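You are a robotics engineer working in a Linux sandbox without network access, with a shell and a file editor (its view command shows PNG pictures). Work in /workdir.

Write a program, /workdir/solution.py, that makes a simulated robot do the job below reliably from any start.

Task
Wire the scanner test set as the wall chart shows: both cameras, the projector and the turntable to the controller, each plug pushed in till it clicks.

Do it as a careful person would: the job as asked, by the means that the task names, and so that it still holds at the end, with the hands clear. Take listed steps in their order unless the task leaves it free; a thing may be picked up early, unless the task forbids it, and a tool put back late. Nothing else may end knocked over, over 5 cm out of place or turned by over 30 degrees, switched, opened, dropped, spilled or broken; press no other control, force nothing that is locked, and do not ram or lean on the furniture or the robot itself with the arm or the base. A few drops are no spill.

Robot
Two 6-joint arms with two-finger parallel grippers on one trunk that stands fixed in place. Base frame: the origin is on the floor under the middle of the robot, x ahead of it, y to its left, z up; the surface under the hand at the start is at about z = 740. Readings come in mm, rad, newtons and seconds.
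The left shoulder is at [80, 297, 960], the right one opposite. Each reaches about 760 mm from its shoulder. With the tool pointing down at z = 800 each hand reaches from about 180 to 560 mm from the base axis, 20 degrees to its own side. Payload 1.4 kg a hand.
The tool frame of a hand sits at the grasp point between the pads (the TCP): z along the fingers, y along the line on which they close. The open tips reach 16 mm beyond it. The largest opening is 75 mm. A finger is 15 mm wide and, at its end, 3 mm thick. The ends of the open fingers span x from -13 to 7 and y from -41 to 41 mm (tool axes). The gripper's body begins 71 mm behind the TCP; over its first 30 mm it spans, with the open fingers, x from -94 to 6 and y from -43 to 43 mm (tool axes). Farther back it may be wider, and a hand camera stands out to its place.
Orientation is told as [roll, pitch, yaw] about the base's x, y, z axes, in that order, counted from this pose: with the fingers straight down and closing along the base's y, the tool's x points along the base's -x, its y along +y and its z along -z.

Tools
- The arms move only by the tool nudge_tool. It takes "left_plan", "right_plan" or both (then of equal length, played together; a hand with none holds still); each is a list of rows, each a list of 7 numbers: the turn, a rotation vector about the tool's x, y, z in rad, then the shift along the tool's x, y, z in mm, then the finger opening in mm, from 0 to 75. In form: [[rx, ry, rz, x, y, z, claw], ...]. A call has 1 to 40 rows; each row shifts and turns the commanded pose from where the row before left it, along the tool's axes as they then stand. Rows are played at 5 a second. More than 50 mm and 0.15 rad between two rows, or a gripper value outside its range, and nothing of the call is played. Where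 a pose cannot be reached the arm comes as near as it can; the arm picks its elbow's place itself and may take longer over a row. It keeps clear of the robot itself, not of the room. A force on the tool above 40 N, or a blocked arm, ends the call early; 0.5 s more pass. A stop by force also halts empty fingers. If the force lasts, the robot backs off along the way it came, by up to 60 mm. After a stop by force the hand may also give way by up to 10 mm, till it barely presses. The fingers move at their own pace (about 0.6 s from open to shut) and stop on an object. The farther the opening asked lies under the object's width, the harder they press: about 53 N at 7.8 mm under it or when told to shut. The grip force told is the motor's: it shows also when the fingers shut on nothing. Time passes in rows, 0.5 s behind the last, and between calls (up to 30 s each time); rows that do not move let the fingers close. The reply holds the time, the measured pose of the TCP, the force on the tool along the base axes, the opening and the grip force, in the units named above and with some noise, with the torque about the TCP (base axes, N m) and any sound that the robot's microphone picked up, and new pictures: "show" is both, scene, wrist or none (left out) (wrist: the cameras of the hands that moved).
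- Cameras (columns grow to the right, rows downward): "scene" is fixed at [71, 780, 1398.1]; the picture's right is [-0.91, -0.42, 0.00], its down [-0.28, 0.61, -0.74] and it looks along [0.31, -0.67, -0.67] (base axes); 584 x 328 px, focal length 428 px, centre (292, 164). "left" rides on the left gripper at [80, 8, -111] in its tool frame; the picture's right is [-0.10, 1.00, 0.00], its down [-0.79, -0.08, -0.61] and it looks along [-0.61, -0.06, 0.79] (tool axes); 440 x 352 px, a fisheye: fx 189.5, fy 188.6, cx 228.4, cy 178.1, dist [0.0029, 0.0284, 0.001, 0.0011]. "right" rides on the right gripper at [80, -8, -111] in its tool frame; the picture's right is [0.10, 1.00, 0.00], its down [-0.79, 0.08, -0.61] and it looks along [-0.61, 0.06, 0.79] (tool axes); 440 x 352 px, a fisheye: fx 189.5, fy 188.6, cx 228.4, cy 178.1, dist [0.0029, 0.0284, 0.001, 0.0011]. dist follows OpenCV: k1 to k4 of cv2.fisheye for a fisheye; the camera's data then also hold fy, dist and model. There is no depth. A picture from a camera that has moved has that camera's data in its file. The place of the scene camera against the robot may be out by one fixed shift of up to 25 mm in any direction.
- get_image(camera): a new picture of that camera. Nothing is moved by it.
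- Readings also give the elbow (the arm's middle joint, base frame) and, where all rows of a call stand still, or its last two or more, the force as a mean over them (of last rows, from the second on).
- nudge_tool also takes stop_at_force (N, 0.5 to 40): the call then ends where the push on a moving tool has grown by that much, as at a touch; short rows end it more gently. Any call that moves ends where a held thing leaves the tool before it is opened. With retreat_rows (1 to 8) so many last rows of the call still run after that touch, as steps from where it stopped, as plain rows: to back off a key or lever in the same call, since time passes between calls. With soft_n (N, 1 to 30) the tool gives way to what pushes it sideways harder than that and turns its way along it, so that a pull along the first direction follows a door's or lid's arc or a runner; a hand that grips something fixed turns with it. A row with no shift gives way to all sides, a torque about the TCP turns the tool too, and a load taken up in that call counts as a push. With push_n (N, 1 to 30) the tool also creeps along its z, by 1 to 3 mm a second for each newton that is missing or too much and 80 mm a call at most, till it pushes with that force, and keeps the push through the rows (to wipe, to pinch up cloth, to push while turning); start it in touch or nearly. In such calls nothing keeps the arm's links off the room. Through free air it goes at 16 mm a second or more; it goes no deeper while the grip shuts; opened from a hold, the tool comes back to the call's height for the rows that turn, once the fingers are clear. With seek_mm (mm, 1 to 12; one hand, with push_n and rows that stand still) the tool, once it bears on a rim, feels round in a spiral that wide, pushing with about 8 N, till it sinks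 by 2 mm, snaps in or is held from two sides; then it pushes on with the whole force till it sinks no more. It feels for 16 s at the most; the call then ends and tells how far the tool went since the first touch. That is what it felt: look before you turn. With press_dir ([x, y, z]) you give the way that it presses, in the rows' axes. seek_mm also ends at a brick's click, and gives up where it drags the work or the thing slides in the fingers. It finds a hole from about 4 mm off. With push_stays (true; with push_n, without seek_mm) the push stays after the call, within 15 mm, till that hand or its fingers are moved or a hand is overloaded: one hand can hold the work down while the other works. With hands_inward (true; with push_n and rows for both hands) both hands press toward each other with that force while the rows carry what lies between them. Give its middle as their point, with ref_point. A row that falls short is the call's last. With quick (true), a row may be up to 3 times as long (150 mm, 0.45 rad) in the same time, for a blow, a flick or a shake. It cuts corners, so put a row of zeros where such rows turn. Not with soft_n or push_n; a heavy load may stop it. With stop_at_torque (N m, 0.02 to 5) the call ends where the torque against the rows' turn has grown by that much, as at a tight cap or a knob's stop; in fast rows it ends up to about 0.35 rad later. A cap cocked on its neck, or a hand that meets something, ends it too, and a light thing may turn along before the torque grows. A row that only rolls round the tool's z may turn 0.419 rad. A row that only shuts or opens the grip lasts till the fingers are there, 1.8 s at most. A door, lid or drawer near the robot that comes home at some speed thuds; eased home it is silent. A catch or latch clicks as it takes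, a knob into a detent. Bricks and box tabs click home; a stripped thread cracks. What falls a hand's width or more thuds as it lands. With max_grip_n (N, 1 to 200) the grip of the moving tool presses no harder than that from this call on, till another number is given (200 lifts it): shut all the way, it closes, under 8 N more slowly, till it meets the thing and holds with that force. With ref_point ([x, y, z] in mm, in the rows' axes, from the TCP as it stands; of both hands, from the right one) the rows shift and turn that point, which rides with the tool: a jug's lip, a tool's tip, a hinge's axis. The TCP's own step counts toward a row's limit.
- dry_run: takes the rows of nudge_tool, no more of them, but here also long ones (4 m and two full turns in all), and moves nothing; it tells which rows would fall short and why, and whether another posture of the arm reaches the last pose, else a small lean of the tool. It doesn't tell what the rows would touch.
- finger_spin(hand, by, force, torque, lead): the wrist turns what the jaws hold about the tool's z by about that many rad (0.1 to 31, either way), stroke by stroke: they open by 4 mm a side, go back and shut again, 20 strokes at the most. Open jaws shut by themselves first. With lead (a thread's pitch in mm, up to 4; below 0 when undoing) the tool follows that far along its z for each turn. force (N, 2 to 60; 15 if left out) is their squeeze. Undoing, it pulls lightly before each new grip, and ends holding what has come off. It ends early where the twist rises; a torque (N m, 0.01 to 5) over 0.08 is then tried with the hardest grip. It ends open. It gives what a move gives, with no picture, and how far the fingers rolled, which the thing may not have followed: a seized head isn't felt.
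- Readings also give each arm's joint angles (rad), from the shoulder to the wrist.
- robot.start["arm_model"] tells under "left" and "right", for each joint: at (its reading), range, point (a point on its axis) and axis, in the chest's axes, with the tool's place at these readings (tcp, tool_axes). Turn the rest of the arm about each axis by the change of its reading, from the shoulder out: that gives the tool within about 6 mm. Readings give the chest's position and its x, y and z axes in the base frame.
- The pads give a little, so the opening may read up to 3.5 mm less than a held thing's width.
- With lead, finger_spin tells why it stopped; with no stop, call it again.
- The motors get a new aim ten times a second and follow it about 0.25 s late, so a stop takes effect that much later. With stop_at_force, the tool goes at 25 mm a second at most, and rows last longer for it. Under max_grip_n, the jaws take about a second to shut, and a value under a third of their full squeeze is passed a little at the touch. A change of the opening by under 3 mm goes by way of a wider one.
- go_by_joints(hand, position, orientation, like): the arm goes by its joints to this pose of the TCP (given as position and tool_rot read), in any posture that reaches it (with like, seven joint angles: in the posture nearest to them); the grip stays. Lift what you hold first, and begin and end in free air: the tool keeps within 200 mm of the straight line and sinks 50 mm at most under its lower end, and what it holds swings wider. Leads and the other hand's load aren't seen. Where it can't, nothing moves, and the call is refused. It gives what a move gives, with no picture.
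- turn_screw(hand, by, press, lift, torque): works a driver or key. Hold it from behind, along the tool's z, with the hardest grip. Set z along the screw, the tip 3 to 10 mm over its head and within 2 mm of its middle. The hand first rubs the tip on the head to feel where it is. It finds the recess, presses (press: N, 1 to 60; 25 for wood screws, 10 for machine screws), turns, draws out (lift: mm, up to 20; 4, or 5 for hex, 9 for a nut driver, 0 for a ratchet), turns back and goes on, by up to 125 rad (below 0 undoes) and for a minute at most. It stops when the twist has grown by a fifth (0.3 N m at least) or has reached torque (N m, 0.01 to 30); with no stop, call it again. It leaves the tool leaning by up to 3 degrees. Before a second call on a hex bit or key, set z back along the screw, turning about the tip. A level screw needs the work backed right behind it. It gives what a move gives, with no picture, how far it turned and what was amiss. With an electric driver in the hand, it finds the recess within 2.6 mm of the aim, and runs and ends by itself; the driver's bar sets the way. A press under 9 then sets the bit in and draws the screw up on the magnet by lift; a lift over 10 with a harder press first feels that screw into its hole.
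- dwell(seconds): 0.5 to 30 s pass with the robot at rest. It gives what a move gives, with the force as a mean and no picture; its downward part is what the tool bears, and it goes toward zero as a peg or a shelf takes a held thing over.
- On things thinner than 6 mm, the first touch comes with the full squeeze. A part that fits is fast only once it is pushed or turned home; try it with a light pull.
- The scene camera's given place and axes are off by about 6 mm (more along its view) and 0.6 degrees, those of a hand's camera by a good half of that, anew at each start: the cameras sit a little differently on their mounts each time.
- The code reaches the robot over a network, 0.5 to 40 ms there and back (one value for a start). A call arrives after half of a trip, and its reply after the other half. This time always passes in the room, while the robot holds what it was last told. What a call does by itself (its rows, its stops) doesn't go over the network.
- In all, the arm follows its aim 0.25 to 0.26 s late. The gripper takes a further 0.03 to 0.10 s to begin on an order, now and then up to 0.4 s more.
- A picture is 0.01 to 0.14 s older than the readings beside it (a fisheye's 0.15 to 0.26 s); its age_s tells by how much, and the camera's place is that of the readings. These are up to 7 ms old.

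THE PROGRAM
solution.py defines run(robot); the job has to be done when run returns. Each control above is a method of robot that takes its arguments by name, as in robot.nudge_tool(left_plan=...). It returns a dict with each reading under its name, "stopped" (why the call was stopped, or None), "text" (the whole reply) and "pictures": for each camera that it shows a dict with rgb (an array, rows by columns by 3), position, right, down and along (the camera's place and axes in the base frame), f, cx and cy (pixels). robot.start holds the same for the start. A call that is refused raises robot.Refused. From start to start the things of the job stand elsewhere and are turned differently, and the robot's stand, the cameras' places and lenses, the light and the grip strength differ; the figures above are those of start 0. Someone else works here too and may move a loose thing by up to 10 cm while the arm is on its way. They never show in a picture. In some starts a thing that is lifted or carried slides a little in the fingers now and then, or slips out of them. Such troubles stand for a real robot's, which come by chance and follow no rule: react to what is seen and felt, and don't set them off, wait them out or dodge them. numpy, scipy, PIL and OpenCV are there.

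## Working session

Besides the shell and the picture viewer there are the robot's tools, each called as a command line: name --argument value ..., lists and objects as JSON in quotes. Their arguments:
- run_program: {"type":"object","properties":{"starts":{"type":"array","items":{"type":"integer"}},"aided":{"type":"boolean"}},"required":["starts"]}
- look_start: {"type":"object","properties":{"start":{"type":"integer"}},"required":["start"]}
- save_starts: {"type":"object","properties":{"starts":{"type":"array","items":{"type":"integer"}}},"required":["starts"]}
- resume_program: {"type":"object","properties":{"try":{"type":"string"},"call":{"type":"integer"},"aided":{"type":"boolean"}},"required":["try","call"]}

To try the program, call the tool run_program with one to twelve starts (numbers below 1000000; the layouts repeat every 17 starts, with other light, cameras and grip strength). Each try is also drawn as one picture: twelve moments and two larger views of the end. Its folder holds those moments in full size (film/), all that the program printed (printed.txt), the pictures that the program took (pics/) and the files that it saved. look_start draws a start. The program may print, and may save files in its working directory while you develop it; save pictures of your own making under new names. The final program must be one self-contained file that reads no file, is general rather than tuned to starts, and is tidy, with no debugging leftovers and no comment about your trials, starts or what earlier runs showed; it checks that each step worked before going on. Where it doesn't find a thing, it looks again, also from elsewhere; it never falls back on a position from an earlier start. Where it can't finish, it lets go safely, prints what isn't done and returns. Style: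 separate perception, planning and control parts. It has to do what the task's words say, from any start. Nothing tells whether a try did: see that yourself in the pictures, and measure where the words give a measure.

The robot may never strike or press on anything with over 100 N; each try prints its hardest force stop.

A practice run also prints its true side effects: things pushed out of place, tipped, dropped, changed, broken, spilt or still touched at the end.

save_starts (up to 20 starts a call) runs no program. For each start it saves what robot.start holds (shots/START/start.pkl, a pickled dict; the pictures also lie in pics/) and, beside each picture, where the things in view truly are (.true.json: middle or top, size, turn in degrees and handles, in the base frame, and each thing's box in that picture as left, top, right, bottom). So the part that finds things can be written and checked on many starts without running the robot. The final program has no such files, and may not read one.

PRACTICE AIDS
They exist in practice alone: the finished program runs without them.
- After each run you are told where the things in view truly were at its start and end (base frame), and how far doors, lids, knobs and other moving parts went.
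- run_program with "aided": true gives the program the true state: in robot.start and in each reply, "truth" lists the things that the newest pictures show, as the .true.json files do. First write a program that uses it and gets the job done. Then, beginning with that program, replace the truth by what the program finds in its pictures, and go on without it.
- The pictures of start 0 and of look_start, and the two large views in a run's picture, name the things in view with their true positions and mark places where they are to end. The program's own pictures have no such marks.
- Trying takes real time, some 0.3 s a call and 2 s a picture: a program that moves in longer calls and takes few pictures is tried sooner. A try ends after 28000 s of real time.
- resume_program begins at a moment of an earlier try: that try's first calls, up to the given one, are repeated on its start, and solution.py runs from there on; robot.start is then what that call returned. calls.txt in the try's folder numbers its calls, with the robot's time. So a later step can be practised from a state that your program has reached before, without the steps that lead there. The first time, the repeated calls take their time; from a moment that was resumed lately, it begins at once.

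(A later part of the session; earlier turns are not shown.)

```bash
cd /workdir && cat src/40_world.py src/45_plugs.py
```

```text
def robust_weights(misses, reach):
    return 1 / (1 + (misses / (reach / 5)) ** 2) / 0.6 ** 2


def narrow_down(cost_of, covariance, count=600, rounds=3):
    """Random search that closes in on the twist of least cost, within a given uncertainty."""
    random = np.random.default_rng(0)
    information, best, spread = inverse(covariance), np.zeros(6), covariance
    for _ in range(rounds):
        twists = np.vstack([best, random.multivariate_normal(best, spread, count, method="cholesky")])
        costs = cost_of(twists) + 0.0004 * ((twists @ information) * twists).sum(1)
        elite = twists[np.argsort(costs)[:count // 20]]
        best, spread = elite[0], np.cov(elite.T) + 0.02 * spread
    return best


class ArmModel:
    """Where a hand and its camera truly are, given the motor readings."""

    ERROR_SPREAD = np.r_[np.radians([0.8, 1, 1, 3.5, 2.5, 2.5]), [4] * 3, np.radians([0.6] * 3), [1.5] * 3]
    PLAY_SPREAD = np.array([3, 2, 2, 4, 4, 4]) / 1000
    DRIFT = np.r_[np.array([2, 5, 5, 8, 4, 4]) / 1000, np.zeros(9)]    # of the errors, per rad of travel

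    def __init__(self, start, side):
        picture = start["pictures"][side]
        self.chain = Chain(start["arm_model"][side], np.array(start["chest position"]))
        self.lens = Lens(picture)
        camera = pose_from_axes(picture["position"], [picture[axis] for axis in ("right", "down", "along")])
        self.mount = inverse(self.chain.tool) @ camera
        self.masks = {}
        self.white_balance = np.ones(3)
        self.error = np.zeros(15)   # joint offsets, twist of the hand, shift of the arm's foot

    def calibrate_mount(self, shots):
        """Finds the camera's place on the hand and its colour cast from (opening, rgb) pictures of the fingers."""
        openings = np.array([opening for opening, _ in shots])
        masks, tips = zip(*(gripper_outline(rgb, self.lens) for _, rgb in shots))

        def misses(values):
            points = [[(FINGER_TIP[0], side * (opening / 2 + values[3]), FINGER_TIP[1]) for side in (-1, 1)]
                      for opening in openings]
            seen = self.lens.project(carry(inverse(pose(values[:3]) @ self.mount), points))
            return np.r_[(seen - tips).ravel(), values[3] - 2.1]

        fit = least_squares(misses, (0, 0, 0, 2.1))
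        if abs(fit.fun).max() > 2 or abs(fit.x).max() > 20:
            return False
        self.mount = pose(fit.x[:3]) @ self.mount
        self.masks = dict(zip(openings, masks))
        self.white_balance = WALL_RGB / np.median(shots[0][1][self.lens.lit & ~masks[0]], axis=0)
        return True

    def mask(self, opening):
        nearest = sorted(self.masks, key=lambda known: abs(known - opening))[0]
        grown = np.ones((1, 2 * int(0.7 * abs(nearest - opening)) + 1), np.uint8)
        return cv2.dilate(self.masks[nearest].astype(np.uint8), grown)

    def tool(self, joints, error=None):
        error = self.error if error is None else error
        return pose(error[12:]) @ self.chain.forward(joints + error[:6]) @ pose(error[6:9], error[9:12])

    def joints_for(self, tool, near):
        error = self.error
        goal = pose(-error[12:]) @ tool @ inverse(pose(error[6:9], error[9:12]))
        return self.chain.solve(goal, near + error[:6]) - error[:6]

    def camera_jacobian(self, joints):
        camera = self.tool(joints) @ self.mount
        return np.transpose([twist_between(camera, self.tool(joints, self.error + step) @ self.mount)
                             for step in np.eye(15) * 1e-4]) * 1e4


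class Fit:
    """The camera's pose and the devices' places that best explain one picture."""

    def __init__(self, camera, frames, errors, covariance, support):
        self.camera, self.frames, self.errors, self.covariance = camera, frames, errors, covariance
        self.support = support
        self.hits, sought = np.sum(list(support.values()), axis=0)
        self.share = self.hits / max(sought, 1)
        self.lost = [name for name, (hits, sought) in support.items() if sought > 30 and hits < 0.7 * sought]
        self.sound = self.hits >= 40 and self.share > 0.55


class World:
    """A Kalman filter over both arms' errors and the devices' places (x, y, yaw)."""

    PLANAR = [0, 1, 5]
    UNKNOWN = np.array([30, 30, 0.15])
    DEVICE_ROW = pose((500, 0, BENCH_Z))

    def __init__(self, arms):
        self.arms = arms
        self.slot = {side: np.arange(15) + 15 * k for k, side in enumerate(arms)}
        self.slot.update({name: np.arange(3) + 30 + 3 * k for k, name in enumerate(DEVICES)})
        self.covariance = np.diag(np.r_[np.tile(ArmModel.ERROR_SPREAD, 2), np.tile(self.UNKNOWN, 5)] ** 2)
        self.frames = {}
        self.postures = {}

    def socket(self, name, label):
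        return self.frames[name] @ DEVICES[name].socket(label)

    def loosen(self, name, spread):
        """Allows for a device having moved, or an arm's errors having changed, by about this much."""
        self.covariance[self.slot[name], self.slot[name]] += np.square(spread)

    def pushed(self, name, way):
        """Allows for a push having slid a device back, by at least this way."""
        self.frames[name] = self.frames[name] @ pose((way, 0, 0))
        self.loosen(name, (8, 4, 0.08))

    def blockers(self):
        return [(frame, DEVICES[name].box) for name, frame in self.frames.items()]

    def observe(self, view, side, joints, blockers=()):
        """Corrects the camera's pose and the devices' places by a picture. Tells whether that worked."""
        def fit(camera, found=()):
            return self._fit(view, side, joints, camera, dict(found), blockers)

        change = np.linalg.norm(joints - self.postures.get(side, joints))
        self.loosen(side, ArmModel.DRIFT * min(change, 1))
        for name in self.frames:
            self.loosen(name, (0.2, 0.2, 0.001))
        expected, spread = view.camera, self._prior(side, joints, self.covariance)[1][:6, :6]
        if side in self.postures:
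            best = fit(expected)
            if best.share < 0.85:
                best = max(best, fit(self._align(view, expected, spread)), key=lambda result: result.hits)
        else:
            best = fit(*self._sight_controller(view, expected, spread))

        found = {name: frame for name, frame in best.frames.items() if name not in self.frames}
        for name in [*best.lost, *(name for name in DEVICES if name not in best.frames)]:
            camera = best.camera if best.sound else expected
            hits_before = best.hits
            for frame in self._candidates(view, camera, name):
                other = fit(camera, {**found, name: frame})
                hits, sought = other.support[name]
                if hits > max(0.65 * sought, 30) and other.hits > max(hits_before + 0.2 * sought, best.hits):
                    best, found[name] = other, frame

        view.fit = best
        view.camera = best.camera if best.sound else expected
        if best.sound:
            self.frames, self.covariance, self.postures[side] = best.frames, best.covariance, joints
            for name, arm in self.arms.items():
                arm.error = arm.error + best.errors[self.slot[name]]
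        return best.sound

    def _prior(self, side, joints, covariance):
        """How the camera's twist and the devices' places depend on the state, and their covariance."""
        jacobian = self.arms[side].camera_jacobian(joints)
        link = np.zeros((21, 45))
        link[:6, self.slot[side]] = jacobian
        link[6:, 30:] = np.eye(15)
        prior = link @ covariance @ link.T
        play = jacobian[:, :6] * ArmModel.PLAY_SPREAD
        prior[:6, :6] += play @ play.T + np.diag([0.3] * 3 + [0.001] * 3) ** 2
        return link, prior

    def _sight_controller(self, view, camera, spread):
        """First guess of a camera's pose, from the controller, which is sought all over the picture."""
        patches, to_camera = DEVICES["controller"].patches, inverse(camera)
        frame = self.DEVICE_ROW
        for grid in (twist_grid(span(80, 40), span(420, 6), span(60, 6)),
                     twist_grid(span(30, 10), span(24, 3), span(21, 3), roll=span(4, 4), yaw=span(10, 10))):
            frames = moved(frame, grid)
            frame = frames[view.costs(patches, to_camera @ frames).argmin()]
        sighted = carry(to_camera @ frame, (0, 0, SOCKET_Z))

        def standing(cameras):
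            if self.frames:
                return self.frames["controller"]
            rays = cameras[..., :3, :3] @ sighted
            length = (BENCH_Z + SOCKET_Z - cameras[..., 2:3, 3]) / rays[..., 2:]
            return pose(cameras[..., :3, 3] + length * rays - (0, 0, SOCKET_Z))

        def cost_of(twists):
            cameras = moved(camera, twists)
            return 3 * view.costs(patches, inverse(cameras) @ standing(cameras))

        camera = moved(camera, narrow_down(cost_of, spread, 3000, 4))
        return camera, {} if self.frames else {"controller": standing(camera)}

    def _candidates(self, view, camera, name):
        """Places where a device may stand: pushed back, or where its colours are seen."""
        frame = self.frames.get(name, self.DEVICE_ROW)
        slid = [frame @ pose((way, 0, 0)) for way in (-6, 6, 12, 18, 25) if name in self.frames]
        for grid in (twist_grid(span(110, 5), span(120 if name in self.frames else 600, 4), yaw=span(15, 15)),
                     twist_grid(span(8, 2), span(6, 1.5), yaw=span(21, 3))):
            frames = moved(frame, grid)
            costs = view.costs(DEVICES[name].patches, inverse(camera) @ frames)
            frame = frames[costs.argmin()]
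        return [*slid, frame] if costs.min() < UNSEEN_COST else slid

    def _align(self, view, camera, spread):
        """Coarse pose of the camera, from the colours of the known devices."""
        patches = np.vstack([np.c_[carry(frame, DEVICES[name].patches[:, :3]), DEVICES[name].patches[:, 3:]]
                             for name, frame in self.frames.items()])
        return moved(camera, narrow_down(lambda twists: 3 * view.costs(patches, inverse(moved(camera, twists))),
                                         2 * spread))

    def _fit(self, view, side, joints, camera, found, blockers):
        """Fits the camera and the devices to the picture's edges; `found` are devices in new places."""
        covariance = self.covariance.copy()
        for name in found:
            covariance[self.slot[name], self.slot[name]] += self.UNKNOWN ** 2
        link, prior = self._prior(side, joints, covariance)
        expected, information = self.arms[side].tool(joints) @ self.arms[side].mount, inverse(prior)
        change = np.r_[twist_between(expected, camera), np.zeros(15)]
        before = {**self.frames, **found}
        view.camera, frames, support = camera, dict(before), {}
        for reach in (4, 4, 3, 3, 2, 2):
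            normal, gradient = information.copy(), -information @ change
            for name, frame in frames.items():
                edges, columns = DEVICES[name].edges, np.r_[:6, self.slot[name] - 24]
                others = [(frames[other], DEVICES[other].box) for other in frames if other != name]
                matches = view.match_edges(edges, frame, reach, [*others, *blockers])
                misses, by_body, by_camera = matches.linearise(view, frame)
                jacobian = np.c_[by_camera, by_body[:, self.PLANAR]]
                weights = edges.weight[matches.index] * robust_weights(misses, reach)
                normal[np.ix_(columns, columns)] += jacobian.T @ (jacobian * weights[:, None])
                gradient[columns] += jacobian.T @ (weights * misses)
                support[name] = int((abs(misses) < 0.6).sum()), matches.sought
            change += np.linalg.solve(normal, gradient)
            view.camera = moved(expected, change[:6])
            for name, frame in before.items():
                x, y, yaw = change[self.slot[name] - 24]
                frames[name] = moved(frame, (x, y, 0, 0, 0, yaw))
        gain = covariance @ link.T @ information
        covariance -= gain @ (prior - inverse(normal)) @ gain.T
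        return Fit(view.camera, frames, gain @ change, (covariance + covariance.T) / 2, support)


Sighting = collections.namedtuple("Sighting", "score frame")

PLUG_SCORE_LIMIT = 0.5
LYING_Z = BENCH_Z + PLUG_HALF[2]
BOOT_BOX = np.array([(-60, -7, -7), (-10, 7, 7)])
LEVEL = (3, 3, 0.05, 0.002, 0.002, 0.1)     # how far a plug may be from a first guess, in its own axes
NEARLY_LEVEL = (3, 3, 0.6, 0.05, 0.02, 0.1)
FIRMLY_HELD = (0.7, 1, 2, 1, 0.008, 1)
LOOSELY_HELD = (3, 1, 4, 1, 0.25, 1)
HELD_CROSS_EDGES = ((15.5, 7.9), (15.5, 7.9), (-15.7, 7.7), (-15.6, -7.9))   # x, z; the front one counts twice


def fit_plug(view, kind, expected, spread):
    """Fits a plug's outline. `spread` is how far it may be from `expected`, as a twist in its own axes."""
    frame = expected
    own_axes = np.kron(np.eye(2), expected[:3, :3].T) / np.array(spread)[:, None]
    information = own_axes.T @ own_axes
    for reach in (3, 3, 2, 2, 1.5):
        matches = view.match_edges(kind.edges, frame, reach)
        misses, jacobian, _ = matches.linearise(view, frame)
        weights = kind.edges.weight[matches.index] * robust_weights(misses, reach)
        normal = information + jacobian.T @ (jacobian * weights[:, None])
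        gradient = jacobian.T @ (weights * misses) + information @ twist_between(frame, expected)
        frame = moved(frame, np.linalg.solve(normal, gradient))
    return frame, (abs(misses) < 0.6).sum() / max(matches.sought, 20)


def overlap(frame, other):
    along, across, _ = abs(carry(inverse(frame), other[:3, 3]))
    return along < 42 and across < 16


def distinct(sightings):
    kept = []
    for sighting in sorted(sightings, key=lambda sighting: -sighting.score):
        if not any(overlap(better.frame, sighting.frame) for better in kept):
            kept.append(sighting)
    return kept


def outline_scores(view, likeness, kind, near, frames):
    """For poses close to `near`: how well the plug's colour fills the plug's outline and ends there (-1 to 1)."""
    eye = carry(inverse(near), view.camera[:3, 3])

    def beside(box, points):
        return points[~behind_box(eye, eye + 3 * (points - eye), np.eye(4), box)]

    points, outward, visible = (values[::2] for values in kind.edges.seen_from(eye))
    body = np.array([-PLUG_HALF - 1, PLUG_HALF + 1])
    inside = np.vstack([(points - 2 * outward)[visible], beside(body, np.linspace((-20, 0, 0), (-42, 0, -1), 12))])
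    outside = np.vstack([beside(BOOT_BOX, (points + 2.5 * outward)[visible]),
                         beside(body, np.linspace((20, 0, 0), (42, 0, -1), 12))])
    return (view.mean_at(likeness, inside, frames) - view.mean_at(likeness, outside, frames)) / 2


def best_outline(view, likeness, kind, near, *grids):
    """The best of the poses around `near`, for one grid of twists in the plug's axes after the other."""
    for grid in grids:
        frames = near @ pose(grid[:, :3], grid[:, 3:])
        scores = outline_scores(view, likeness, kind, near, frames)
        near = frames[scores.argmax()]
    return Sighting(scores.max(), near)


def find_lying_plugs(view, world, kind):
    """Plugs of one kind that lie on the bench, best first."""
    def in_the_open(places):
        return ~np.any([behind_box(eye, places[:, :3, 3] + (0, 0, 8), device, box + [(-4, -15, 0), (300, 15, 40)])
                        for device, box in world.blockers()], axis=0)

    eye, likeness = view.camera[:3, 3], view.likeness(kind.rgb)
    core = [(x, y, 0) for x in (-14, -5, 5, 14) for y in (-6, 6)]
    around = [(x, y, 0) for x in (-30, -10, 10, 30) for y in (-21, 21)]
    spots = moved(pose((390, eye[1], LYING_Z)), twist_grid(span(180, 4), span(330, 4)))
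    spots = spots[view.mean_at(likeness, core[2:6], spots) > 0.3]
    spots = spots[in_the_open(spots)]
    if not len(spots):
        return []
    frames = (spots[:, None] @ pose(turn=twist_grid(yaw=range(-90, 90, 15))[:, 3:])).reshape(-1, 4, 4)
    scores, found = view.mean_at(likeness, core, frames) - 0.5 * view.mean_at(likeness, around, frames), []
    while len(scores) and scores.max() > 0.6 and len(found) < 20:
        spot = frames[scores.argmax()]
        for heading in (0, np.pi):
            score, frame = best_outline(view, likeness, kind, spot @ pose(turn=(0, 0, heading)),
                                        twist_grid(span(15, 3), span(10, 2.5), yaw=span(30, 10)),
                                        twist_grid(span(6, 2), span(4, 2), yaw=span(20, 5)),
                                        twist_grid(span(2, 1), span(2, 1), yaw=span(6, 2)))
            frame, share = fit_plug(view, kind, frame, LEVEL)
            found.append(Sighting(0.65 * score + 0.35 * share, frame))
        apart = distance(frames, spot) > 17
        frames, scores = frames[apart], scores[apart]
    return distinct(sighting for sighting in found
                    if sighting.score > PLUG_SCORE_LIMIT and in_the_open(sighting.frame[None])[0])


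def follow_plug(view, kind, near):
    """A plug at rest that is known to within some millimetres."""
    score, frame = best_outline(view, view.likeness(kind.rgb), kind, near,
                                twist_grid(span(8, 2), span(6, 2), yaw=span(9, 3)),
                                twist_grid(span(2, 1), span(2, 1), yaw=span(3, 1.5)))
    frame, share = fit_plug(view, kind, frame, NEARLY_LEVEL)
    return Sighting(0.65 * score + 0.35 * share, frame)


def find_socketed_plug(view, kind, seat):
    """A plug that sticks in its socket, all the way or not."""
    score, frame = best_outline(view, view.likeness(kind.rgb), kind, seat, twist_grid(np.arange(-kind.nose, 1)))
    frame, share = fit_plug(view, kind, frame, (4, 0.3, 0.3, 0.01, 0.02, 0.02))
    return Sighting(0.65 * score + 0.35 * share, frame)


def find_held_plug(view, kind, expected):
    """The plug between the fingers, seen from behind; it may have slid or tilted there."""
    def contrast(columns, rows):
        slope = cv2.Sobel(np.sqrt(cv2.GaussianBlur(view.rgb, (0, 0), 0.6)), -1, columns, rows) / 8
        return np.tanh(np.linalg.norm(slope, axis=-1))

    across = [(x, y, z) for x, z in HELD_CROSS_EDGES for y in (-7, -6, -5, -4, 4, 5, 6, 7)]
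    upright = [(x, y, z) for y in (-PLUG_HALF[1], PLUG_HALF[1])
               for x, z in (*np.linspace((-15, -6), (-15, 6), 8), *np.linspace((-13, 7.3), (13, 7.3), 8))]
    plain = [(x, y, PLUG_HALF[2]) for x in range(-8, 11, 2) for y in (-4, 4)]
    likeness, rows, columns = view.likeness(kind.rgb), contrast(0, 1), contrast(1, 0)
    best = np.zeros(6)
    for grid in (twist_grid(span(12, 3), span(1, 1), span(9, 0.75), pitch=span(30, 2)),
                 twist_grid(span(3, 1), span(1, 0.25), span(1.6, 0.2), pitch=span(2, 0.5))):
        slides = best + grid
        frames = expected @ pose(slides[:, :3], slides[:, 3:])
        scores = (view.mean_at(rows, across, frames) - 0.9 * view.mean_at(rows, plain, frames)
                  + 0.5 * view.mean_at(columns, upright, frames)
                  + 0.4 * outline_scores(view, likeness, kind, expected, frames))
        doubt = np.minimum(((slides / FIRMLY_HELD) ** 2).sum(1), 10 + ((slides / LOOSELY_HELD) ** 2).sum(1))
        best = slides[(scores - 0.006 * doubt).argmax()]
    return expected @ pose(best[:3], best[3:])


def clutter_at(view, plug, spots):
    """How much of the room needed to lay a plug down and grasp it again is taken by leads, spot by spot."""
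    clutter = np.float32(np.max([view.likeness(kind.rgb) for kind in PLUG_TYPES.values()], axis=0) > 0.2)
    corners = view.pixels(carry(plug.frame, list(itertools.product(*plug.kind.box.T))))
    cv2.fillConvexPoly(clutter, cv2.convexHull(np.int32(corners)), 0)
    return view.mean_at(clutter, twist_grid(span(24, 3), span(20, 2.5), (-5,))[:, :3], spots)


def cable_distances(views, kind, frames):
    """The way along the cables from each plug to each other one; bare bench counts many times over."""
    cell = 3.0
    x, y = np.meshgrid(np.arange(130, 540, cell), span(600, cell), indexing="ij")
    points = np.stack([x, y, np.full(x.shape, BENCH_Z + 3)], -1)
    evidence, weights = 0, 1e-9
    for view in views:
        pixels = view.pixels(points)
        weight = (300 / np.linalg.norm(points - view.camera[:3, 3], axis=-1)) ** 8
        evidence = evidence + weight * sample(view.likeness(kind.rgb), pixels)
        weights = weights + weight * sample(view.clear, pixels)
    toll = np.interp(evidence / weights, (-1, -0.2, 0.5), (20, 3, 1)).ravel()
    index = np.arange(toll.size).reshape(x.shape)
    graph = 0
    for here, there, length in ((index[1:], index[:-1], 1), (index[:, 1:], index[:, :-1], 1),
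                                (index[1:, 1:], index[:-1, :-1], 1.41), (index[1:, :-1], index[:-1, 1:], 1.41)):
        here, there = here.ravel(), there.ravel()
        graph = graph + coo_matrix((cell * length * (toll[here] + toll[there]) / 2, (here, there)), (toll.size,) * 2)
    boots = [np.linalg.norm(points - carry(frame, (BOOT_END, 0, 0)), axis=-1).argmin() for frame in frames]
    return dijkstra(graph, directed=False, indices=boots)[:, boots]
```

```bash
cd /workdir && cat src/50_plan.py src/60_hand.py; cat st.sh lg.sh
```

```text
# ============================================================================
# Planning
# ============================================================================

SIDES = {"left": 1, "right": -1}
TOOL_DOWN = np.diag([-1.0, 1.0, -1.0, 1.0])
TRAVEL_Z = BENCH_Z + 140
GRASP_OPENING = 36.0
CABLE_OVERHANG = 100.0      # how far behind a seated plug its cable hangs in the fingers' way
CABLE_ROOM = 30.0           # how far beside that cable a plug can be grasped freely
SIDE_STEP = 16.0            # how far a cable between the fingers may be bent aside
HAND_FRONT = [(x, side * y, z) for side in (-1, 1)       # tool axes: the fingers' and the gripper's leading edge
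              for x, y, z in np.linspace((-13, 22, 16), (-94, 43, -71), 6)]


def leaning(position, pitch, yaw=0):
    """Tool pose with the fingers raised forward from straight down by `pitch` degrees."""
    return pose(position, (0, 0, np.radians(yaw))) @ pose(turn=(0, -np.radians(pitch), 0)) @ TOOL_DOWN


# Grasps are poses of the tool in a plug's frame. Only the first keeps the fingers off the device
# when the plug goes home; the steep ones serve to lay a plug where the first can be reached.
GRASP = leaning((-10, 0, 10), 35)
STEEP_GRASPS = [leaning((-6, 0, 10.5), pitch, yaw) for yaw in (0, 180) for pitch in (20, 10, 0, -10, -20)]


def above(frame, grasp, height=36):
    return pose((0, 0, height)) @ frame @ grasp


def mirrored(side, x, y, height, pitch, yaw=0):
    """A pose given for the left hand, for either hand."""
    return leaning((x, SIDES[side] * y, BENCH_Z + height), pitch, SIDES[side] * yaw)


def parking(side):
    return mirrored(side, 330, 380, 200, 25)


def sides_for(y):
    """Both sides, the nearer first."""
    return sorted(SIDES, key=lambda side: -SIDES[side] * y)


def at_height(frame, z):
    return pose((0, 0, max(z - frame[2, 3], 0))) @ frame


def lying(x, y, yaw):
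    return pose((x, y, LYING_Z), (0, 0, yaw))


def levelled(frame):
    """The frame of a plug that lies on the bench right under this one."""
    return lying(*frame[:2, 3], yaw_of(frame))


def route(start, end):
    """Waypoints for an empty hand: over the top of the devices, unless the way is short."""
    if np.linalg.norm((end - start)[:2, 3]) < 30 and np.linalg.norm(twist_between(start, end)[3:]) < 0.3:
        return [end]
    return [at_height(start, TRAVEL_Z), at_height(end, TRAVEL_Z), end]


def room_ahead(world, points):
    """How far these points are from the front of the nearest device that stands in their way."""
    room = np.inf
    for name, frame in world.frames.items():
        x, y, z = carry(inverse(frame), points).T
        facing = (abs(y) < DEVICES[name].width / 2 + 20) & (z < DEVICE_HEIGHT + 15)
        room = min([room, *-x[facing]])
    return room


def stand_off(world, tool):
    """An empty hand's pose, drawn back if it would touch a device."""
    return pose((min(room_ahead(world, carry(tool, HAND_FRONT)) - 4, 0), 0, 0)) @ tool


class Plug:
    """One end of a lead, and the socket that it belongs in."""

    def __init__(self, kind, frame, device, label):
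        self.kind, self.frame, self.device, self.label = kind, frame, device, label
        self.has_clicked = self.seated = False

    def __str__(self):
        return f"{self.kind.colour} plug for {self.label} on the {self.device}"

    def socket(self, world):
        return world.socket(self.device, self.label)

    def seat(self, world):
        return self.socket(world) @ pose((-PLUG_HALF[0], 0, 0))

    def leading_points(self, frame, hold):
        return np.vstack([carry(frame @ inverse(hold), HAND_FRONT), (frame @ self.kind.tip)[:3, 3]])


def sockets_for(colour):
    """The (device, label) that the plugs of one colour go to, lead by lead."""
    return [(device, label) for label, lead, far in WIRING if lead == colour for device in ("controller", far)]


def plan_plugs(world, kind, frames, cable):
    """Gives each plug of one kind its socket, so that each lead joins like labels; in the order of the work."""
    sockets = sockets_for(kind.colour)

    def lead_cost(one, other):
        between = inverse(frames[one]) @ frames[other]
        askew = abs(between[0, 3]) / 20 + abs(yaw_of(between)) / 0.1    # decides where two cables touch
        return cable[one, other] / 40 + min(askew, 5)

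    def cost(order):
        carried = sum(distance(frames[k], world.socket(*socket)) for k, socket in zip(order, sockets))
        return carried / 300 + sum(map(lead_cost, order[::2], order[1::2]))

    order = min(itertools.permutations(range(len(frames))), key=cost)
    log('pairing', np.round(sorted(map(cost, [o for o in itertools.permutations(range(len(frames))) if o[1::2] == order[1::2]])), 1))  # DEV
    plugs = [Plug(kind, frames[k], *socket) for k, socket in zip(order, sockets)]
    foremost_first = sorted(zip(plugs[::2], plugs[1::2]), key=lambda lead: -lead[0].frame[0, 3])
    return [plug for lead in foremost_first for plug in lead]


def beside_cable(world, plug, frame, other):
    """Where a plug lying at `frame` is, seen from the cable that hangs from `other` once that is seated.

    Gives how far it is back along the cable, how far aside toward its own socket, and that direction.
    """
    seat = other.seat(world)
    along, aside, _ = carry(inverse(seat), frame[:3, 3])
    side = np.sign(carry(inverse(seat), plug.seat(world)[:3, 3])[1])
    return -along, side * aside, side * seat[:3, 1]


def lack_of_room(world, plug, frame, others):
    """How much too close a plug lying at `frame` is to the cables of other leads' plugs, once these are seated."""
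    places = [beside_cable(world, plug, frame, other) for other in others if other.label != plug.label]
    return max([0, *(CABLE_ROOM + 15 - aside - max(back - CABLE_OVERHANG, 0) for back, aside, _ in places)])


def work_order(world, plugs):
    """Reorders the leads where the cable of one would come to hang over a plug of a later one."""
    leads = list(zip(plugs[::2], plugs[1::2]))

    def hindrance(first, later):
        lack = max(lack_of_room(world, plug, plug.frame, leads[first]) for plug in leads[later])
        return lack ** 2 + 50 * (first > later)

    order = min(itertools.permutations(range(len(leads))),
                key=lambda order: sum(hindrance(*pair) for pair in itertools.combinations(order, 2)))
    return [plug for k in order for plug in leads[k]]


def side_step(world, plug, others):
    """A spot a little aside for a plug that lies so that the fingers would catch a seated lead; else None."""
    for other in others:
        back, aside, direction = beside_cable(world, plug, plug.frame, other)
        if other.seated and other.label != plug.label and back < CABLE_OVERHANG and abs(aside) < CABLE_ROOM:
            return pose(SIDE_STEP * direction) @ levelled(plug.frame)
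    return None


def match_sightings(plugs, sightings, reach):
    """Which sighting shows which plug, if few of them have moved and none by more than `reach`."""
    costs = np.full((len(plugs), len(sightings) + len(plugs)), np.sqrt(reach) + 4)
    for row, plug in enumerate(plugs):
        for column, (score, frame) in enumerate(sightings):
            costs[row, column] = np.sqrt(distance(plug.frame, frame)) + 50 * max(0.8 - score, 0)
    return {plugs[row]: sightings[column]
            for row, column in zip(*linear_sum_assignment(costs)) if column < len(sightings)}


def clear_of_devices(world, plug, hold, frame):
    """A held plug's frame, drawn back if the plug or the hand would come close to a device."""
    return pose((min(room_ahead(world, plug.leading_points(frame, hold)) - 15, 0), 0, 0)) @ frame


def carry_route(world, plug, hold, others, start, end):
    """Frames that a held plug passes from `start` to `end`, clear of the devices and the seated plugs."""
    line = moved(start, np.linspace(0, 1, 7)[:, None] * twist_between(start, end))
    crossed = any((abs(carry(inverse(other.seat(world)), line[:, :3, 3])[:, :2] - (-20, 0)) < (75, 30)).all(1).any()
                  for other in others if other.seated)
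    height = BENCH_Z + SOCKET_Z + 24 if crossed else max(end[2, 3], LYING_Z + 25)
    frames = [at_height(frame, height) for frame in line]
    return [frames[0], *(clear_of_devices(world, plug, hold, frame) for frame in frames[1:-1]), frames[-1], end]


def laying_pose(spot, hold):
    """A plug's frame for letting it go at `spot`, nose up where the hand would be too steep otherwise."""
    tilt = np.clip(np.radians(15) - np.arcsin(inverse(hold)[0, 2]), 0, np.radians(25))
    return spot @ pose((0, 0, 2 + 12 * tilt), (0, -tilt, 0))


def laying_spots(view, world, plug, others, grasp, nearest):
    """Places at or beyond `nearest` to lay a plug down, the best first."""
    spots = moved(nearest, twist_grid(range(0, 50, 10), span(60, 6)))
    hold = inverse(grasp)
    cramped = [max(12 - room_ahead(world, plug.leading_points(laying_pose(spot, hold), hold)), 0) for spot in spots]
    overhung = [lack_of_room(world, plug, spot, [other for other in others if other.seated]) for spot in spots]
    costs = (distance(spots, nearest) + 0.5 * distance(spots, plug.seat(world))
             + 600 * clutter_at(view, plug, spots) + 20 * np.array(cramped) + 2 * np.array(overhung))
    return spots[np.argsort(costs)]


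# ============================================================================
# Control
# ============================================================================

# Against friction and load, a joint's aim has to be JOINT_SAG off its goal, and JOINT_LAG beyond it (rad).
JOINT_SAG = np.array([0, 7, -4, -1.5, 1.5, 0]) / 1000
JOINT_LAG = np.array([10, -7, 16, 18.5, 17.5, 16]) / 1000
SHOULDER_SAG, SHOULDER_LAG = -2.5e-5, 7.5e-5                # more of both for each mm of reach
JOINT_SLACK = np.array([1.0, 1.0, 1.0, 1.5, 2, 4]) / 1000   # rad that are not worth a correction
JOINT_PLAY = np.array([3, 0, 0, 1, 2.5, 2.5]) / 1000        # rad by which a driving motor is ahead of its link
PLAY_LEAD = np.array([3, 10, 10, 9, 7, 6.5]) / 1000         # rad of lead that take this play up
JOINT_STIFFNESS = np.array([80, 80, 80, 9, 9, 9]) * 1000.0  # N mm per rad


def interpolate(start, end, step, turn=0.07):
    twist = twist_between(start, end)
    count = int(max(np.linalg.norm(twist[:3]) / step, np.linalg.norm(twist[3:]) / turn)) + 1
    return list(moved(start, np.arange(1, count + 1)[:, None] / count * twist))


class Hand:
    """Moves one arm to true poses, leading each joint by the lag that friction and load cause."""

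    def __init__(self, robot, side, model):
        self.robot, self.side, self.model = robot, side, model
        self.trim = np.eye(4)
        self.opening = 75.0
        self.aim = None
        self.clicked = False
        self._read(robot.start)

    def _read(self, reply):
        chain = self.model.chain
        joints = np.array(reply[self.side + "_joint angles"])[chain.used]
        turn = Rotation.from_euler("xyz", reply[self.side + "_tool_rot"]).as_rotvec()
        tool, jacobian = chain.forward_with_jacobian(joints)
        miss = twist_between(tool, pose(reply[self.side + "_position"], turn) @ TOOL_DOWN)
        weight = 0.0006 / np.array([0.15] * 3 + [0.001] * 3)
        system = np.vstack([jacobian * weight[:, None], np.eye(6)])
        motors = joints + np.linalg.lstsq(system, np.r_[miss * weight, np.zeros(6)], rcond=None)[0]
        self.cut_short = bool(reply["stopped"]) or "out of reach" in reply["text"]
        if self.aim is None or self.cut_short:
            self.aim = motors
        self.joints = motors - JOINT_PLAY * np.tanh((self.aim - motors) / PLAY_LEAD)
        self.width = reply[self.side + "_width"]
        self.force = np.array(reply[self.side + "_contact_force"])  # DEV
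        self.reply = reply
        self._listen(reply)

    def _listen(self, reply):
        self.clicked |= any(sound in str(reply.get("heard")) for sound in ("snap", "click"))

    @property
    def tool(self):
        return self.trim @ self.model.tool(self.joints)

    def joints_for(self, tool, near=None):
        return self.model.joints_for(inverse(self.trim) @ tool, self.joints if near is None else near)

    def _rows(self, tools):
        """Rows that take the commanded pose through these poses."""
        steps = inverse([self.model.chain.forward(self.aim), *tools[:-1]]) @ np.array(tools)
        return [[*turn_of(step).tolist(), *step[:3, 3].tolist(), float(self.opening)] for step in steps]

    def reaches(self, *tools):
        """Whether the arm can go through these poses, with room to spare for leading its joints."""
        chain, joints, aims = self.model.chain, self.joints, []
        for tool in (*route(self.tool, tools[0]), *tools[1:], pose((-15, 0, -8)) @ tools[-1]):
            joints = self.joints_for(tool, joints)
            if chain.margin(joints) < 0.06 or distance(self.trim @ self.model.tool(joints), tool) > 1:
                return False
            aims.append(chain.forward(joints))
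        return "fall short" not in self.robot.dry_run(**{self.side + "_plan": self._rows(aims)})["text"]

    def play(self, aims):
        """Sends joint aims as rows. Tells whether all were played."""
        chain = self.model.chain
        aims = np.clip(aims, chain.limits[:, 0] + 0.02, chain.limits[:, 1] - 0.02)
        tools = [chain.forward(self.aim)]
        for aim in aims:
            tools += interpolate(tools[-1], chain.forward(aim), 48, 0.14)
        rows, self.aim = self._rows(tools[1:]), aims[-1]
        for first in range(0, len(rows), 40):
            self._read(self.robot.nudge_tool(**{self.side + "_plan": rows[first:first + 40]}))
            if self.cut_short:
                return False
        return True

    def anchor(self):
        """Sends the aim as an absolute pose: rows are steps, and where they start is unsure after a stop."""
        chain, like = self.model.chain, np.zeros(7)
        tool, like[chain.used] = chain.forward(self.aim), self.aim
        angles = Rotation.from_matrix((tool @ TOOL_DOWN)[:3, :3]).as_euler("xyz")
        with contextlib.suppress(self.robot.Refused):
            self._read(self.robot.go_by_joints(hand=self.side, position=tool[:3, 3].tolist(),
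                                               orientation=angles.tolist(), like=like.tolist()))

    def _led(self, joints, heading=0.0):
        """The aim that takes the joints there, going in these directions (1, -1, or 0 for staying)."""
        chain = self.model.chain
        reach = np.linalg.norm(chain.forward(joints)[:2, 3] - chain.points[0, :2]) * np.eye(6)[1]
        return joints + JOINT_SAG + SHOULDER_SAG * reach + (JOINT_LAG + SHOULDER_LAG * reach) * heading

    def _aims(self, path):
        """The aims for joint positions, each joint led in the direction in which it has to go."""
        aims, heading, at = [], np.zeros(6), self.joints.copy()
        for joints in path:
            going = abs(joints - at) > JOINT_SLACK
            heading[going], at[going] = np.sign(joints - at)[going], joints[going]
            aims.append(self._led(joints, heading))
        return np.array(aims)

    def follow(self, path, extra=0.0):
        return self.play(self._aims([*path, path[-1]]) + extra)

    def move(self, *waypoints, step=20):
        """Goes through poses in straight lines, at most `step` mm a row, and slows down at the end."""
        path, last = [self.joints], self.tool
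        for waypoint in waypoints:
            for tool in interpolate(last, waypoint, step):
                path.append(self.joints_for(tool, path[-1]))
            last = waypoint
        return self.follow([*path[1:-1], 0.3 * path[-2] + 0.7 * path[-1], path[-1]])

    def settle(self, goal, tolerance):
        """Closes in on a pose nearby, to a tolerance along the base axes; a joint that fell short is led more."""
        extra = 0.0
        for _ in range(3):
            if (abs(twist_between(self.tool, goal)[:3]) < tolerance).all():
                return
            joints = self.joints_for(goal)
            miss = joints - self.joints
            short = miss * (self.aim - self._led(self.joints)) > 0
            extra = np.clip(extra + 0.8 * miss, -0.015, 0.015) * short
            self.follow([joints], extra)

    def press(self, goal, force, point, extra=0.0):
        """Aims so far beyond a pose that the soft joints make a point of the tool push with this force."""
        tool, jacobian = self.model.chain.forward_with_jacobian(self.joints + self.model.error[:6])
        bend = jacobian.T @ np.r_[force, np.cross(tool[:3, :3] @ point, force)] / JOINT_STIFFNESS
        return self.play(self._aims([self.joints_for(goal)]) + bend + extra)

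    def relax(self):
        """Takes away all push, staying in place."""
        self.play(np.linspace(self.aim, self._led(self.joints), 5)[1:])

    def grip(self, opening):
        self.opening = opening
        self.play([self._led(self.joints)] * 3)

    def picture(self):
        reply = self.robot.get_image(camera=self.side)
        self._listen(reply)
        return reply["pictures"][self.side]["rgb"]

    def view(self):
        model = self.model
        return View(self.picture() * model.white_balance, model.lens, self.tool @ model.mount, model.mask(self.width))


#!/bin/bash
for d in /workdir/runs/$1_*; do f=$d/log.txt; echo "${d##*/}" $(grep -c '^   push 1 ' $f) pushes $(grep -c SLID $f) slid $(grep -c 'False' $f) unplaced $(tail -1 $f); grep -E '!!|\?\?|side step|SETBACK|Error' $f | grep -v 'None snap' | sed 's/the commanded pose.*//; s/, /,/g' | cut -c1-170; done
python - $1 <<'P'
import re,glob,sys,numpy as np
np.set_printoptions(suppress=True)
T=''.join(open(f).read() for f in glob.glob(f'/workdir/runs/{sys.argv[1]}_*/log.txt'))
for k in('down','near','touch',r'gripped \S+'):
    a=np.array([[float(x) for x in re.split('[, ]+',m.strip())][:3] for m in re.findall('   '+k+r' \[(.*?)\]',T)])
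    if len(a): print(k[:7],len(a),a.mean(0).round(1),a.std(0).round(1),a.min(0),a.max(0))
P
#!/bin/bash
# compact log
f=$(ls -d /workdir/runs/$1* | head -1)/log.txt
awk '/^   push/{p=$0;n++;next} {if(p!="" && $1!="!!"){print p;p=""} print}' $f | grep -v -E "${2:-^  look.* True .* \[\] |None snap}" | sed 's/, /,/g; s/np.float64//g' | cut -c1-${3:-150}
```

```bash
cd /workdir && ./st.sh 019; ./lg.sh 019_start50 | grep -n -B14 -A14 'force' | head -90
```

```text
019_start39 8 pushes 0 slid 0 unplaced real 422 cpu 18
019_start48 8 pushes 0 slid 0 unplaced real 460 cpu 19
019_start49 8 pushes 0 slid 0 unplaced real 435 cpu 17
019_start50 8 pushes 0 slid 0 unplaced real 424 cpu 19
   !! 265 stopped in row 6 (left hand): the force on the tool passed its limit at 40 N (the readings are from after the stop); 
   !! 269 stopped in row 2 (left hand): the force on the tool passed its limit at 40 N (the readings are from after the stop); 
019_start52 8 pushes 0 slid 0 unplaced real 426 cpu 18
019_start54 10 pushes 0 slid 0 unplaced real 484 cpu 19
   !! 304 stopped in row 1 (right hand): the arm was blocked; 
019_start57 8 pushes 0 slid 0 unplaced real 429 cpu 19
019_start60 8 pushes 1 slid 0 unplaced real 461 cpu 18
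   SETBACK it slid in the fingers
down 70 [-0.  -0.2  0.7] [1.6 1.3 0.8] [-4.6 -3.4 -0.7] [3.1 5.2 2.6]
near 65 [-5.9  0.2 -0.7] [0.9 1.  0.7] [-8.1 -2.4 -2.1] [-2.9  2.7  0.6]
touch 66 [-1.3  0.2 -0.6] [2.3 0.8 0.8] [-4.3 -2.1 -3.8] [15.5  2.1  1.1]
gripped 70 [-0.5  0.  -0.4] [1.4 0.  0.7] [-3.   0.  -1.8] [2.6 0.  0.9]
80-   follow 0.84 [2.5,-0.0,-0.7,0.5,0.1,0.3]
81-   down [0.4,1.0,1.0] [-2.   1.1  2.5]
82-   gripped 17.3 [-1.1,0.0,-1.1,0.0,0.1,0.0] est [-111.5,-15.0,-32.8,0.7,0.1,4.5] true [-111.9,-15.3,-32.0,0.0,0.0,6.0]
83-   tip [-20.6,-0.4,-0.4,0.1,-0.0,0.5] true [-21.0,-1.3,0.0,0.0,0.0,1.0] 
84-   near [-6.5 -0.  -1. ]
85-   tip [-7.3,-0.1,-0.7,-0.2,0.3,0.3] true [-8.0,-1.1,0.0,0.0,0.0,1.0] 
86-   touch [-1.7 -0.6 -0.2]
87-   push 12.5 [16.3,-0.2,1.3,-0.1,-0.4,-0.3] [-21.2  -6.    1.4] 17.0
88-   seated? CAM A controller 0.85 [-0.5,-0.1,-0.1,0.1,0.0,0.3]
89-== green plug for CAM A on the red camera 355,261,2 call 255
90-   anchor moved 257 [1.9,1.3,3.1,-0.0,-0.1,0.3]
91-  look 52 l True [1.6,-0.9,0.0,-0.1,-0.3,0.2] 295 0.8 ['controller','turntable'] 1.0s call 261
92-   locate 355,261,2 [(0.86,'355,260,8')]
93-   follow 0.85 [1.8,0.1,-0.2,-2.5,-1.0,0.4]
94:   !! 265 stopped in row 6 (left hand): the force on the tool passed its limit at 40 N (the readings are from after the stop); the commanded pose is n
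95-   down [-2.9,1.3,2.0] [-1.5 -0.3  4.6]
96:   !! 269 stopped in row 2 (left hand): the force on the tool passed its limit at 40 N (the readings are from after the stop); the commanded pose is n
97-   gripped 17.3 [1.7,0.0,-1.8,0.0,-0.1,0.0] est [-131.4,30.5,-31.8,-0.5,-0.9,0.1] true [-132.4,32.0,-32.0,0.0,0.0,2.0]
98-   tip [-21.0,-1.1,0.2,-0.3,0.3,-0.3] true [-23.0,-0.0,1.0,0.0,0.0,-1.0] 
99-   near [-5.8 -0.6 -0.9]
100-   tip [-5.9,-0.7,-0.7,0.2,0.8,-0.5] true [-7.7,0.3,1.0,0.0,0.0,-1.0] 
101-   touch [-1.2 -0.5 -0.3]
102-   push 12.5 [18.0,-0.4,1.3,-0.2,-0.5,0.0] [-19.3  -2.2   0.8] 17.0
103-   seated? CAM A red camera 0.85 [-0.4,0.3,0.0,0.2,-0.6,-0.5]
104-   seated? LIGHT controller 0.6 [-0.5,-0.2,0.1,-0.1,-0.4,-0.2]
105-   seated? LIGHT projector 0.82 [-0.4,0.1,0.0,0.0,-0.5,-0.0]
106-   seated? CAM A controller 0.73 [-0.1,-0.1,0.1,0.1,-0.5,0.0]
107-   seated? CAM A red camera 0.73 [-1.2,0.3,0.4,0.1,-0.3,-1.0]
108-   anchor moved 295 [2.4,0.4,2.5,0.1,-0.4,-0.0]
109-   seated? DRIVE controller 0.86 [-1.0,0.2,0.1,0.0,-0.1,0.3]
110-   seated? DRIVE turntable 0.81 [0.2,0.1,-0.1,-0.2,0.1,-1.0]
```

```bash
cd /workdir && ls runs/019_start50 | head -30; sed -n '262,272p' runs/019_start50/calls.txt | cut -c1-400; grep -E '!! 26[59]' runs/019_start50/log.txt | cut -c1-900; cat dev/v4.py; sed -n 1,200p dev/hook.py
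```

```text
calls.txt
film
film.png
log.txt
moves.pkl
pics
printed.txt
solution.py
start.pkl
state108.gz
state139.gz
state172.gz
state199.gz
state227.gz
state255.gz
state44.gz
state77.gz
views.pkl
262 282.4 s dry_run
263 284.0 s nudge_tool
264 284.0 s get_image
265 285.6 s nudge_tool
266 286.6 s nudge_tool
267 287.5 s nudge_tool
268 288.4 s nudge_tool
269 289.3 s nudge_tool
270 289.3 s get_image
271 293.5 s nudge_tool
272 293.5 s get_image
   !! 265 stopped in row 6 (left hand): the force on the tool passed its limit at 40 N (the readings are from after the stop); the commanded pose is now the measured one None
   !! 269 stopped in row 2 (left hand): the force on the tool passed its limit at 40 N (the readings are from after the stop); the commanded pose is now the measured one None
exec(open('/workdir/dev/lib.py').read())
V=views(sys.argv[1]);I=[int(a) for a in sys.argv[2:]]
for i in I: r=V[i];print(i,r['camera'][:3,3].round(),(r['camera']@inverse(r['mount']))[:3,3].round(),r['joints'].round(2),((r['aim']-r['joints'])*1000).round())
mont([V[i]['rgb'][::-1,::-1] for i in I],min(3,len(I)),'/workdir/v/a.png',1 if len(I)>2 else 1.4)


import pickle, time, traceback, builtins, sys, copy
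np.set_printoptions(suppress=True,linewidth=200)
_f=open('log.txt','w'); VIEWS=[]; CALLS=[0]; TRUTH={}; MOVES=[]; T0=time.time()
def log(*a): builtins.print(*a,file=_f,flush=True)
def tw(t): return (np.asarray(t)*[1,1,1,57.3,57.3,57.3]).round(1).tolist()
def rel(a,b): return tw(twist_between(np.eye(4),inverse(a)@b))
def pl(f): return '%.0f,%.0f,%.0f'%(f[0,3],f[1,3],57.3*yaw_of(f))
TN=dict(zip(DEVICES,['red camera','fringe projector','scan controller','small turntable','black camera']))
def true_tip(plug,frame):
    try:
        d=TRUTH[TN[plug.device]];S=pose((*d['centre'][:2],740),(0,0,np.radians(d['yaw']+90)))@pose((-54,0,0))@DEVICES[plug.device].socket(plug.label)
        t=min([t for t in TRUTH['last'] if 'plug' in t['name'] and plug.kind.colour in t['name']],key=lambda t:np.linalg.norm(t['centre']-frame[:3,3]))
        P=pose(t['centre'],(0,0,np.radians(t['yaw']+90)))@pose(turn=(0,np.radians(90-t['tilt']),0))@pose(((15-plug.kind.nose)/2,0,0))
        return rel(S,P@plug.kind.tip)
    except Exception: return None
class Spy:
    def __init__(s,r): s.r=r;s.start=r.start;s.Refused=r.Refused
    def __getattr__(s,n):
        def f(**k):
            CALLS[0]+=1
            try: r=getattr(s.r,n)(**k)
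            except s.Refused as e: log('   !! refused',CALLS[0],n,e);raise
            if r.get('truth') and n=='get_image': TRUTH.update({t['name']:t for t in r['truth']});TRUTH['last']=r['truth']
            if r.get('stopped') or r.get('heard'): log('   !!',CALLS[0],r.get('stopped'),r.get('heard'))
            if n in('nudge_tool','go_by_joints'):
                x=[l for l in r['text'].split('\n') if l.strip() and l.split(':')[0] not in r]
                if x: log('   ?? text',CALLS[0],x)
                x=[q for q in r if not q.startswith(('left_','right_','chest','left joints','right joints')) and q not in('text','pictures','time_s','truth','stopped','heard','taken','stops so far') and not q.startswith('stopped in')]
                if x: log('   ??',CALLS[0],{q:r[q] for q in x})
            return r
        return f
_look=Cell.look
def look(self,h,*a,**k):
    c0=h.tool@h.model.mount;t=time.process_time();v=_look(self,h,*a,**k)
    log('  look',len(VIEWS),h.side[0],v.placed,tw(twist_between(c0,v.camera)),v.fit.hits,round(v.fit.share,2),v.fit.lost,'%.1fs'%(time.process_time()-t),'call',CALLS[0])
    VIEWS.append(dict(side=h.side,rgb=v.rgb.clip(0,255).astype(np.uint8),camera=v.camera,c0=c0,placed=v.placed,mount=h.model.mount,frames=dict(self.world.frames),width=h.width,mask=np.packbits(h.model.mask(h.width)),joints=h.joints,aim=h.aim,truth=TRUTH.get('last'),call=CALLS[0],error=h.model.error,seated=[(p.device,p.label) for p in self.plugs if p.seated]));v.rec=VIEWS[-1]
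    return v
Cell.look=look
_follow=Hand.follow
def follow(self,path,*a,**k):
    q0=self.joints;r=_follow(self,path,*a,**k);MOVES.append(dict(side=self.side,q0=q0,path=np.array(path),aim=self.aim,q=self.joints,free=not a,call=CALLS[0]));return r
Hand.follow=follow
_anchor=Hand.anchor
def anchor(self):
    t=self.tool;_anchor(self)
    if distance(t,self.tool)>2.5: log('   anchor moved',CALLS[0],tw(twist_between(t,self.tool)))
Hand.anchor=anchor
def checkpoint(job):
    S=dict(world={k:v for k,v in job.world.__dict__.items() if k in('covariance','frames','postures')},arms={s:{k:v for k,v in a.__dict__.items() if k in('mount','masks','error','white_balance')} for s,a in job.world.arms.items()},
      hands={s:{k:v for k,v in h.__dict__.items() if k in('trim','opening','aim','joints','width')} for s,h in job.hands.items()},plugs=[{**p.__dict__,'kind':p.kind.colour} for p in job.plugs])
    import gzip;pickle.dump(S,gzip.open('state%d.gz'%CALLS[0],'wb',1))
_run=run
def run(robot):
    spy=Spy(robot)
    try:
        if RESUME:
            import gzip;S=pickle.load(gzip.open('/workdir/runs/%s/state%d.gz'%RESUME));spy.start=pickle.load(open('/workdir/runs/%s/start.pkl'%RESUME[0],'rb'));CALLS[0]=RESUME[1]
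        pickle.dump(dict(spy.start),open('start.pkl','wb'))
        if RESUME:
            job=Cell(spy);job.world.__dict__.update(S['world'])
            for s in SIDES: job.world.arms[s].__dict__.update(S['arms'][s]);job.hands[s].__dict__.update(S['hands'][s])
            for d in S['plugs']:
                p=Plug(PLUG_TYPES[d.pop('kind')],d['frame'],d['device'],d['label']);p.__dict__.update(d);job.plugs.append(p)
            job.wire();job.park(*SIDES)
        else: _run(spy)
    except Exception: log(traceback.format_exc()[-900:]);builtins.print('EXC')
    log('real',round(time.time()-T0),'cpu',round(time.process_time()))
    pickle.dump(VIEWS,open('views.pkl','wb'));pickle.dump(MOVES,open('moves.pkl','wb'))
```

```bash
cd /workdir && python dev/v4.py 019_start50 52 53 54
```

```text
52 [221. 262. 836.] [347. 256. 795.] [ 0.2   0.1   2.69 -0.28  1.69  0.17] [ -4.  10.  16. -18.  16.   9.]
53 [219. 249. 818.] [345. 257. 775.] [ 0.22  0.2   2.7  -0.36  1.77  0.29] [  6.  12.  14. -18.  14.   9.]
54 [217. 256. 799.] [343. 267. 759.] [ 0.19  0.28  2.74 -0.51  1.76  0.29] [0. 0. 0. 0. 0. 0.]
```

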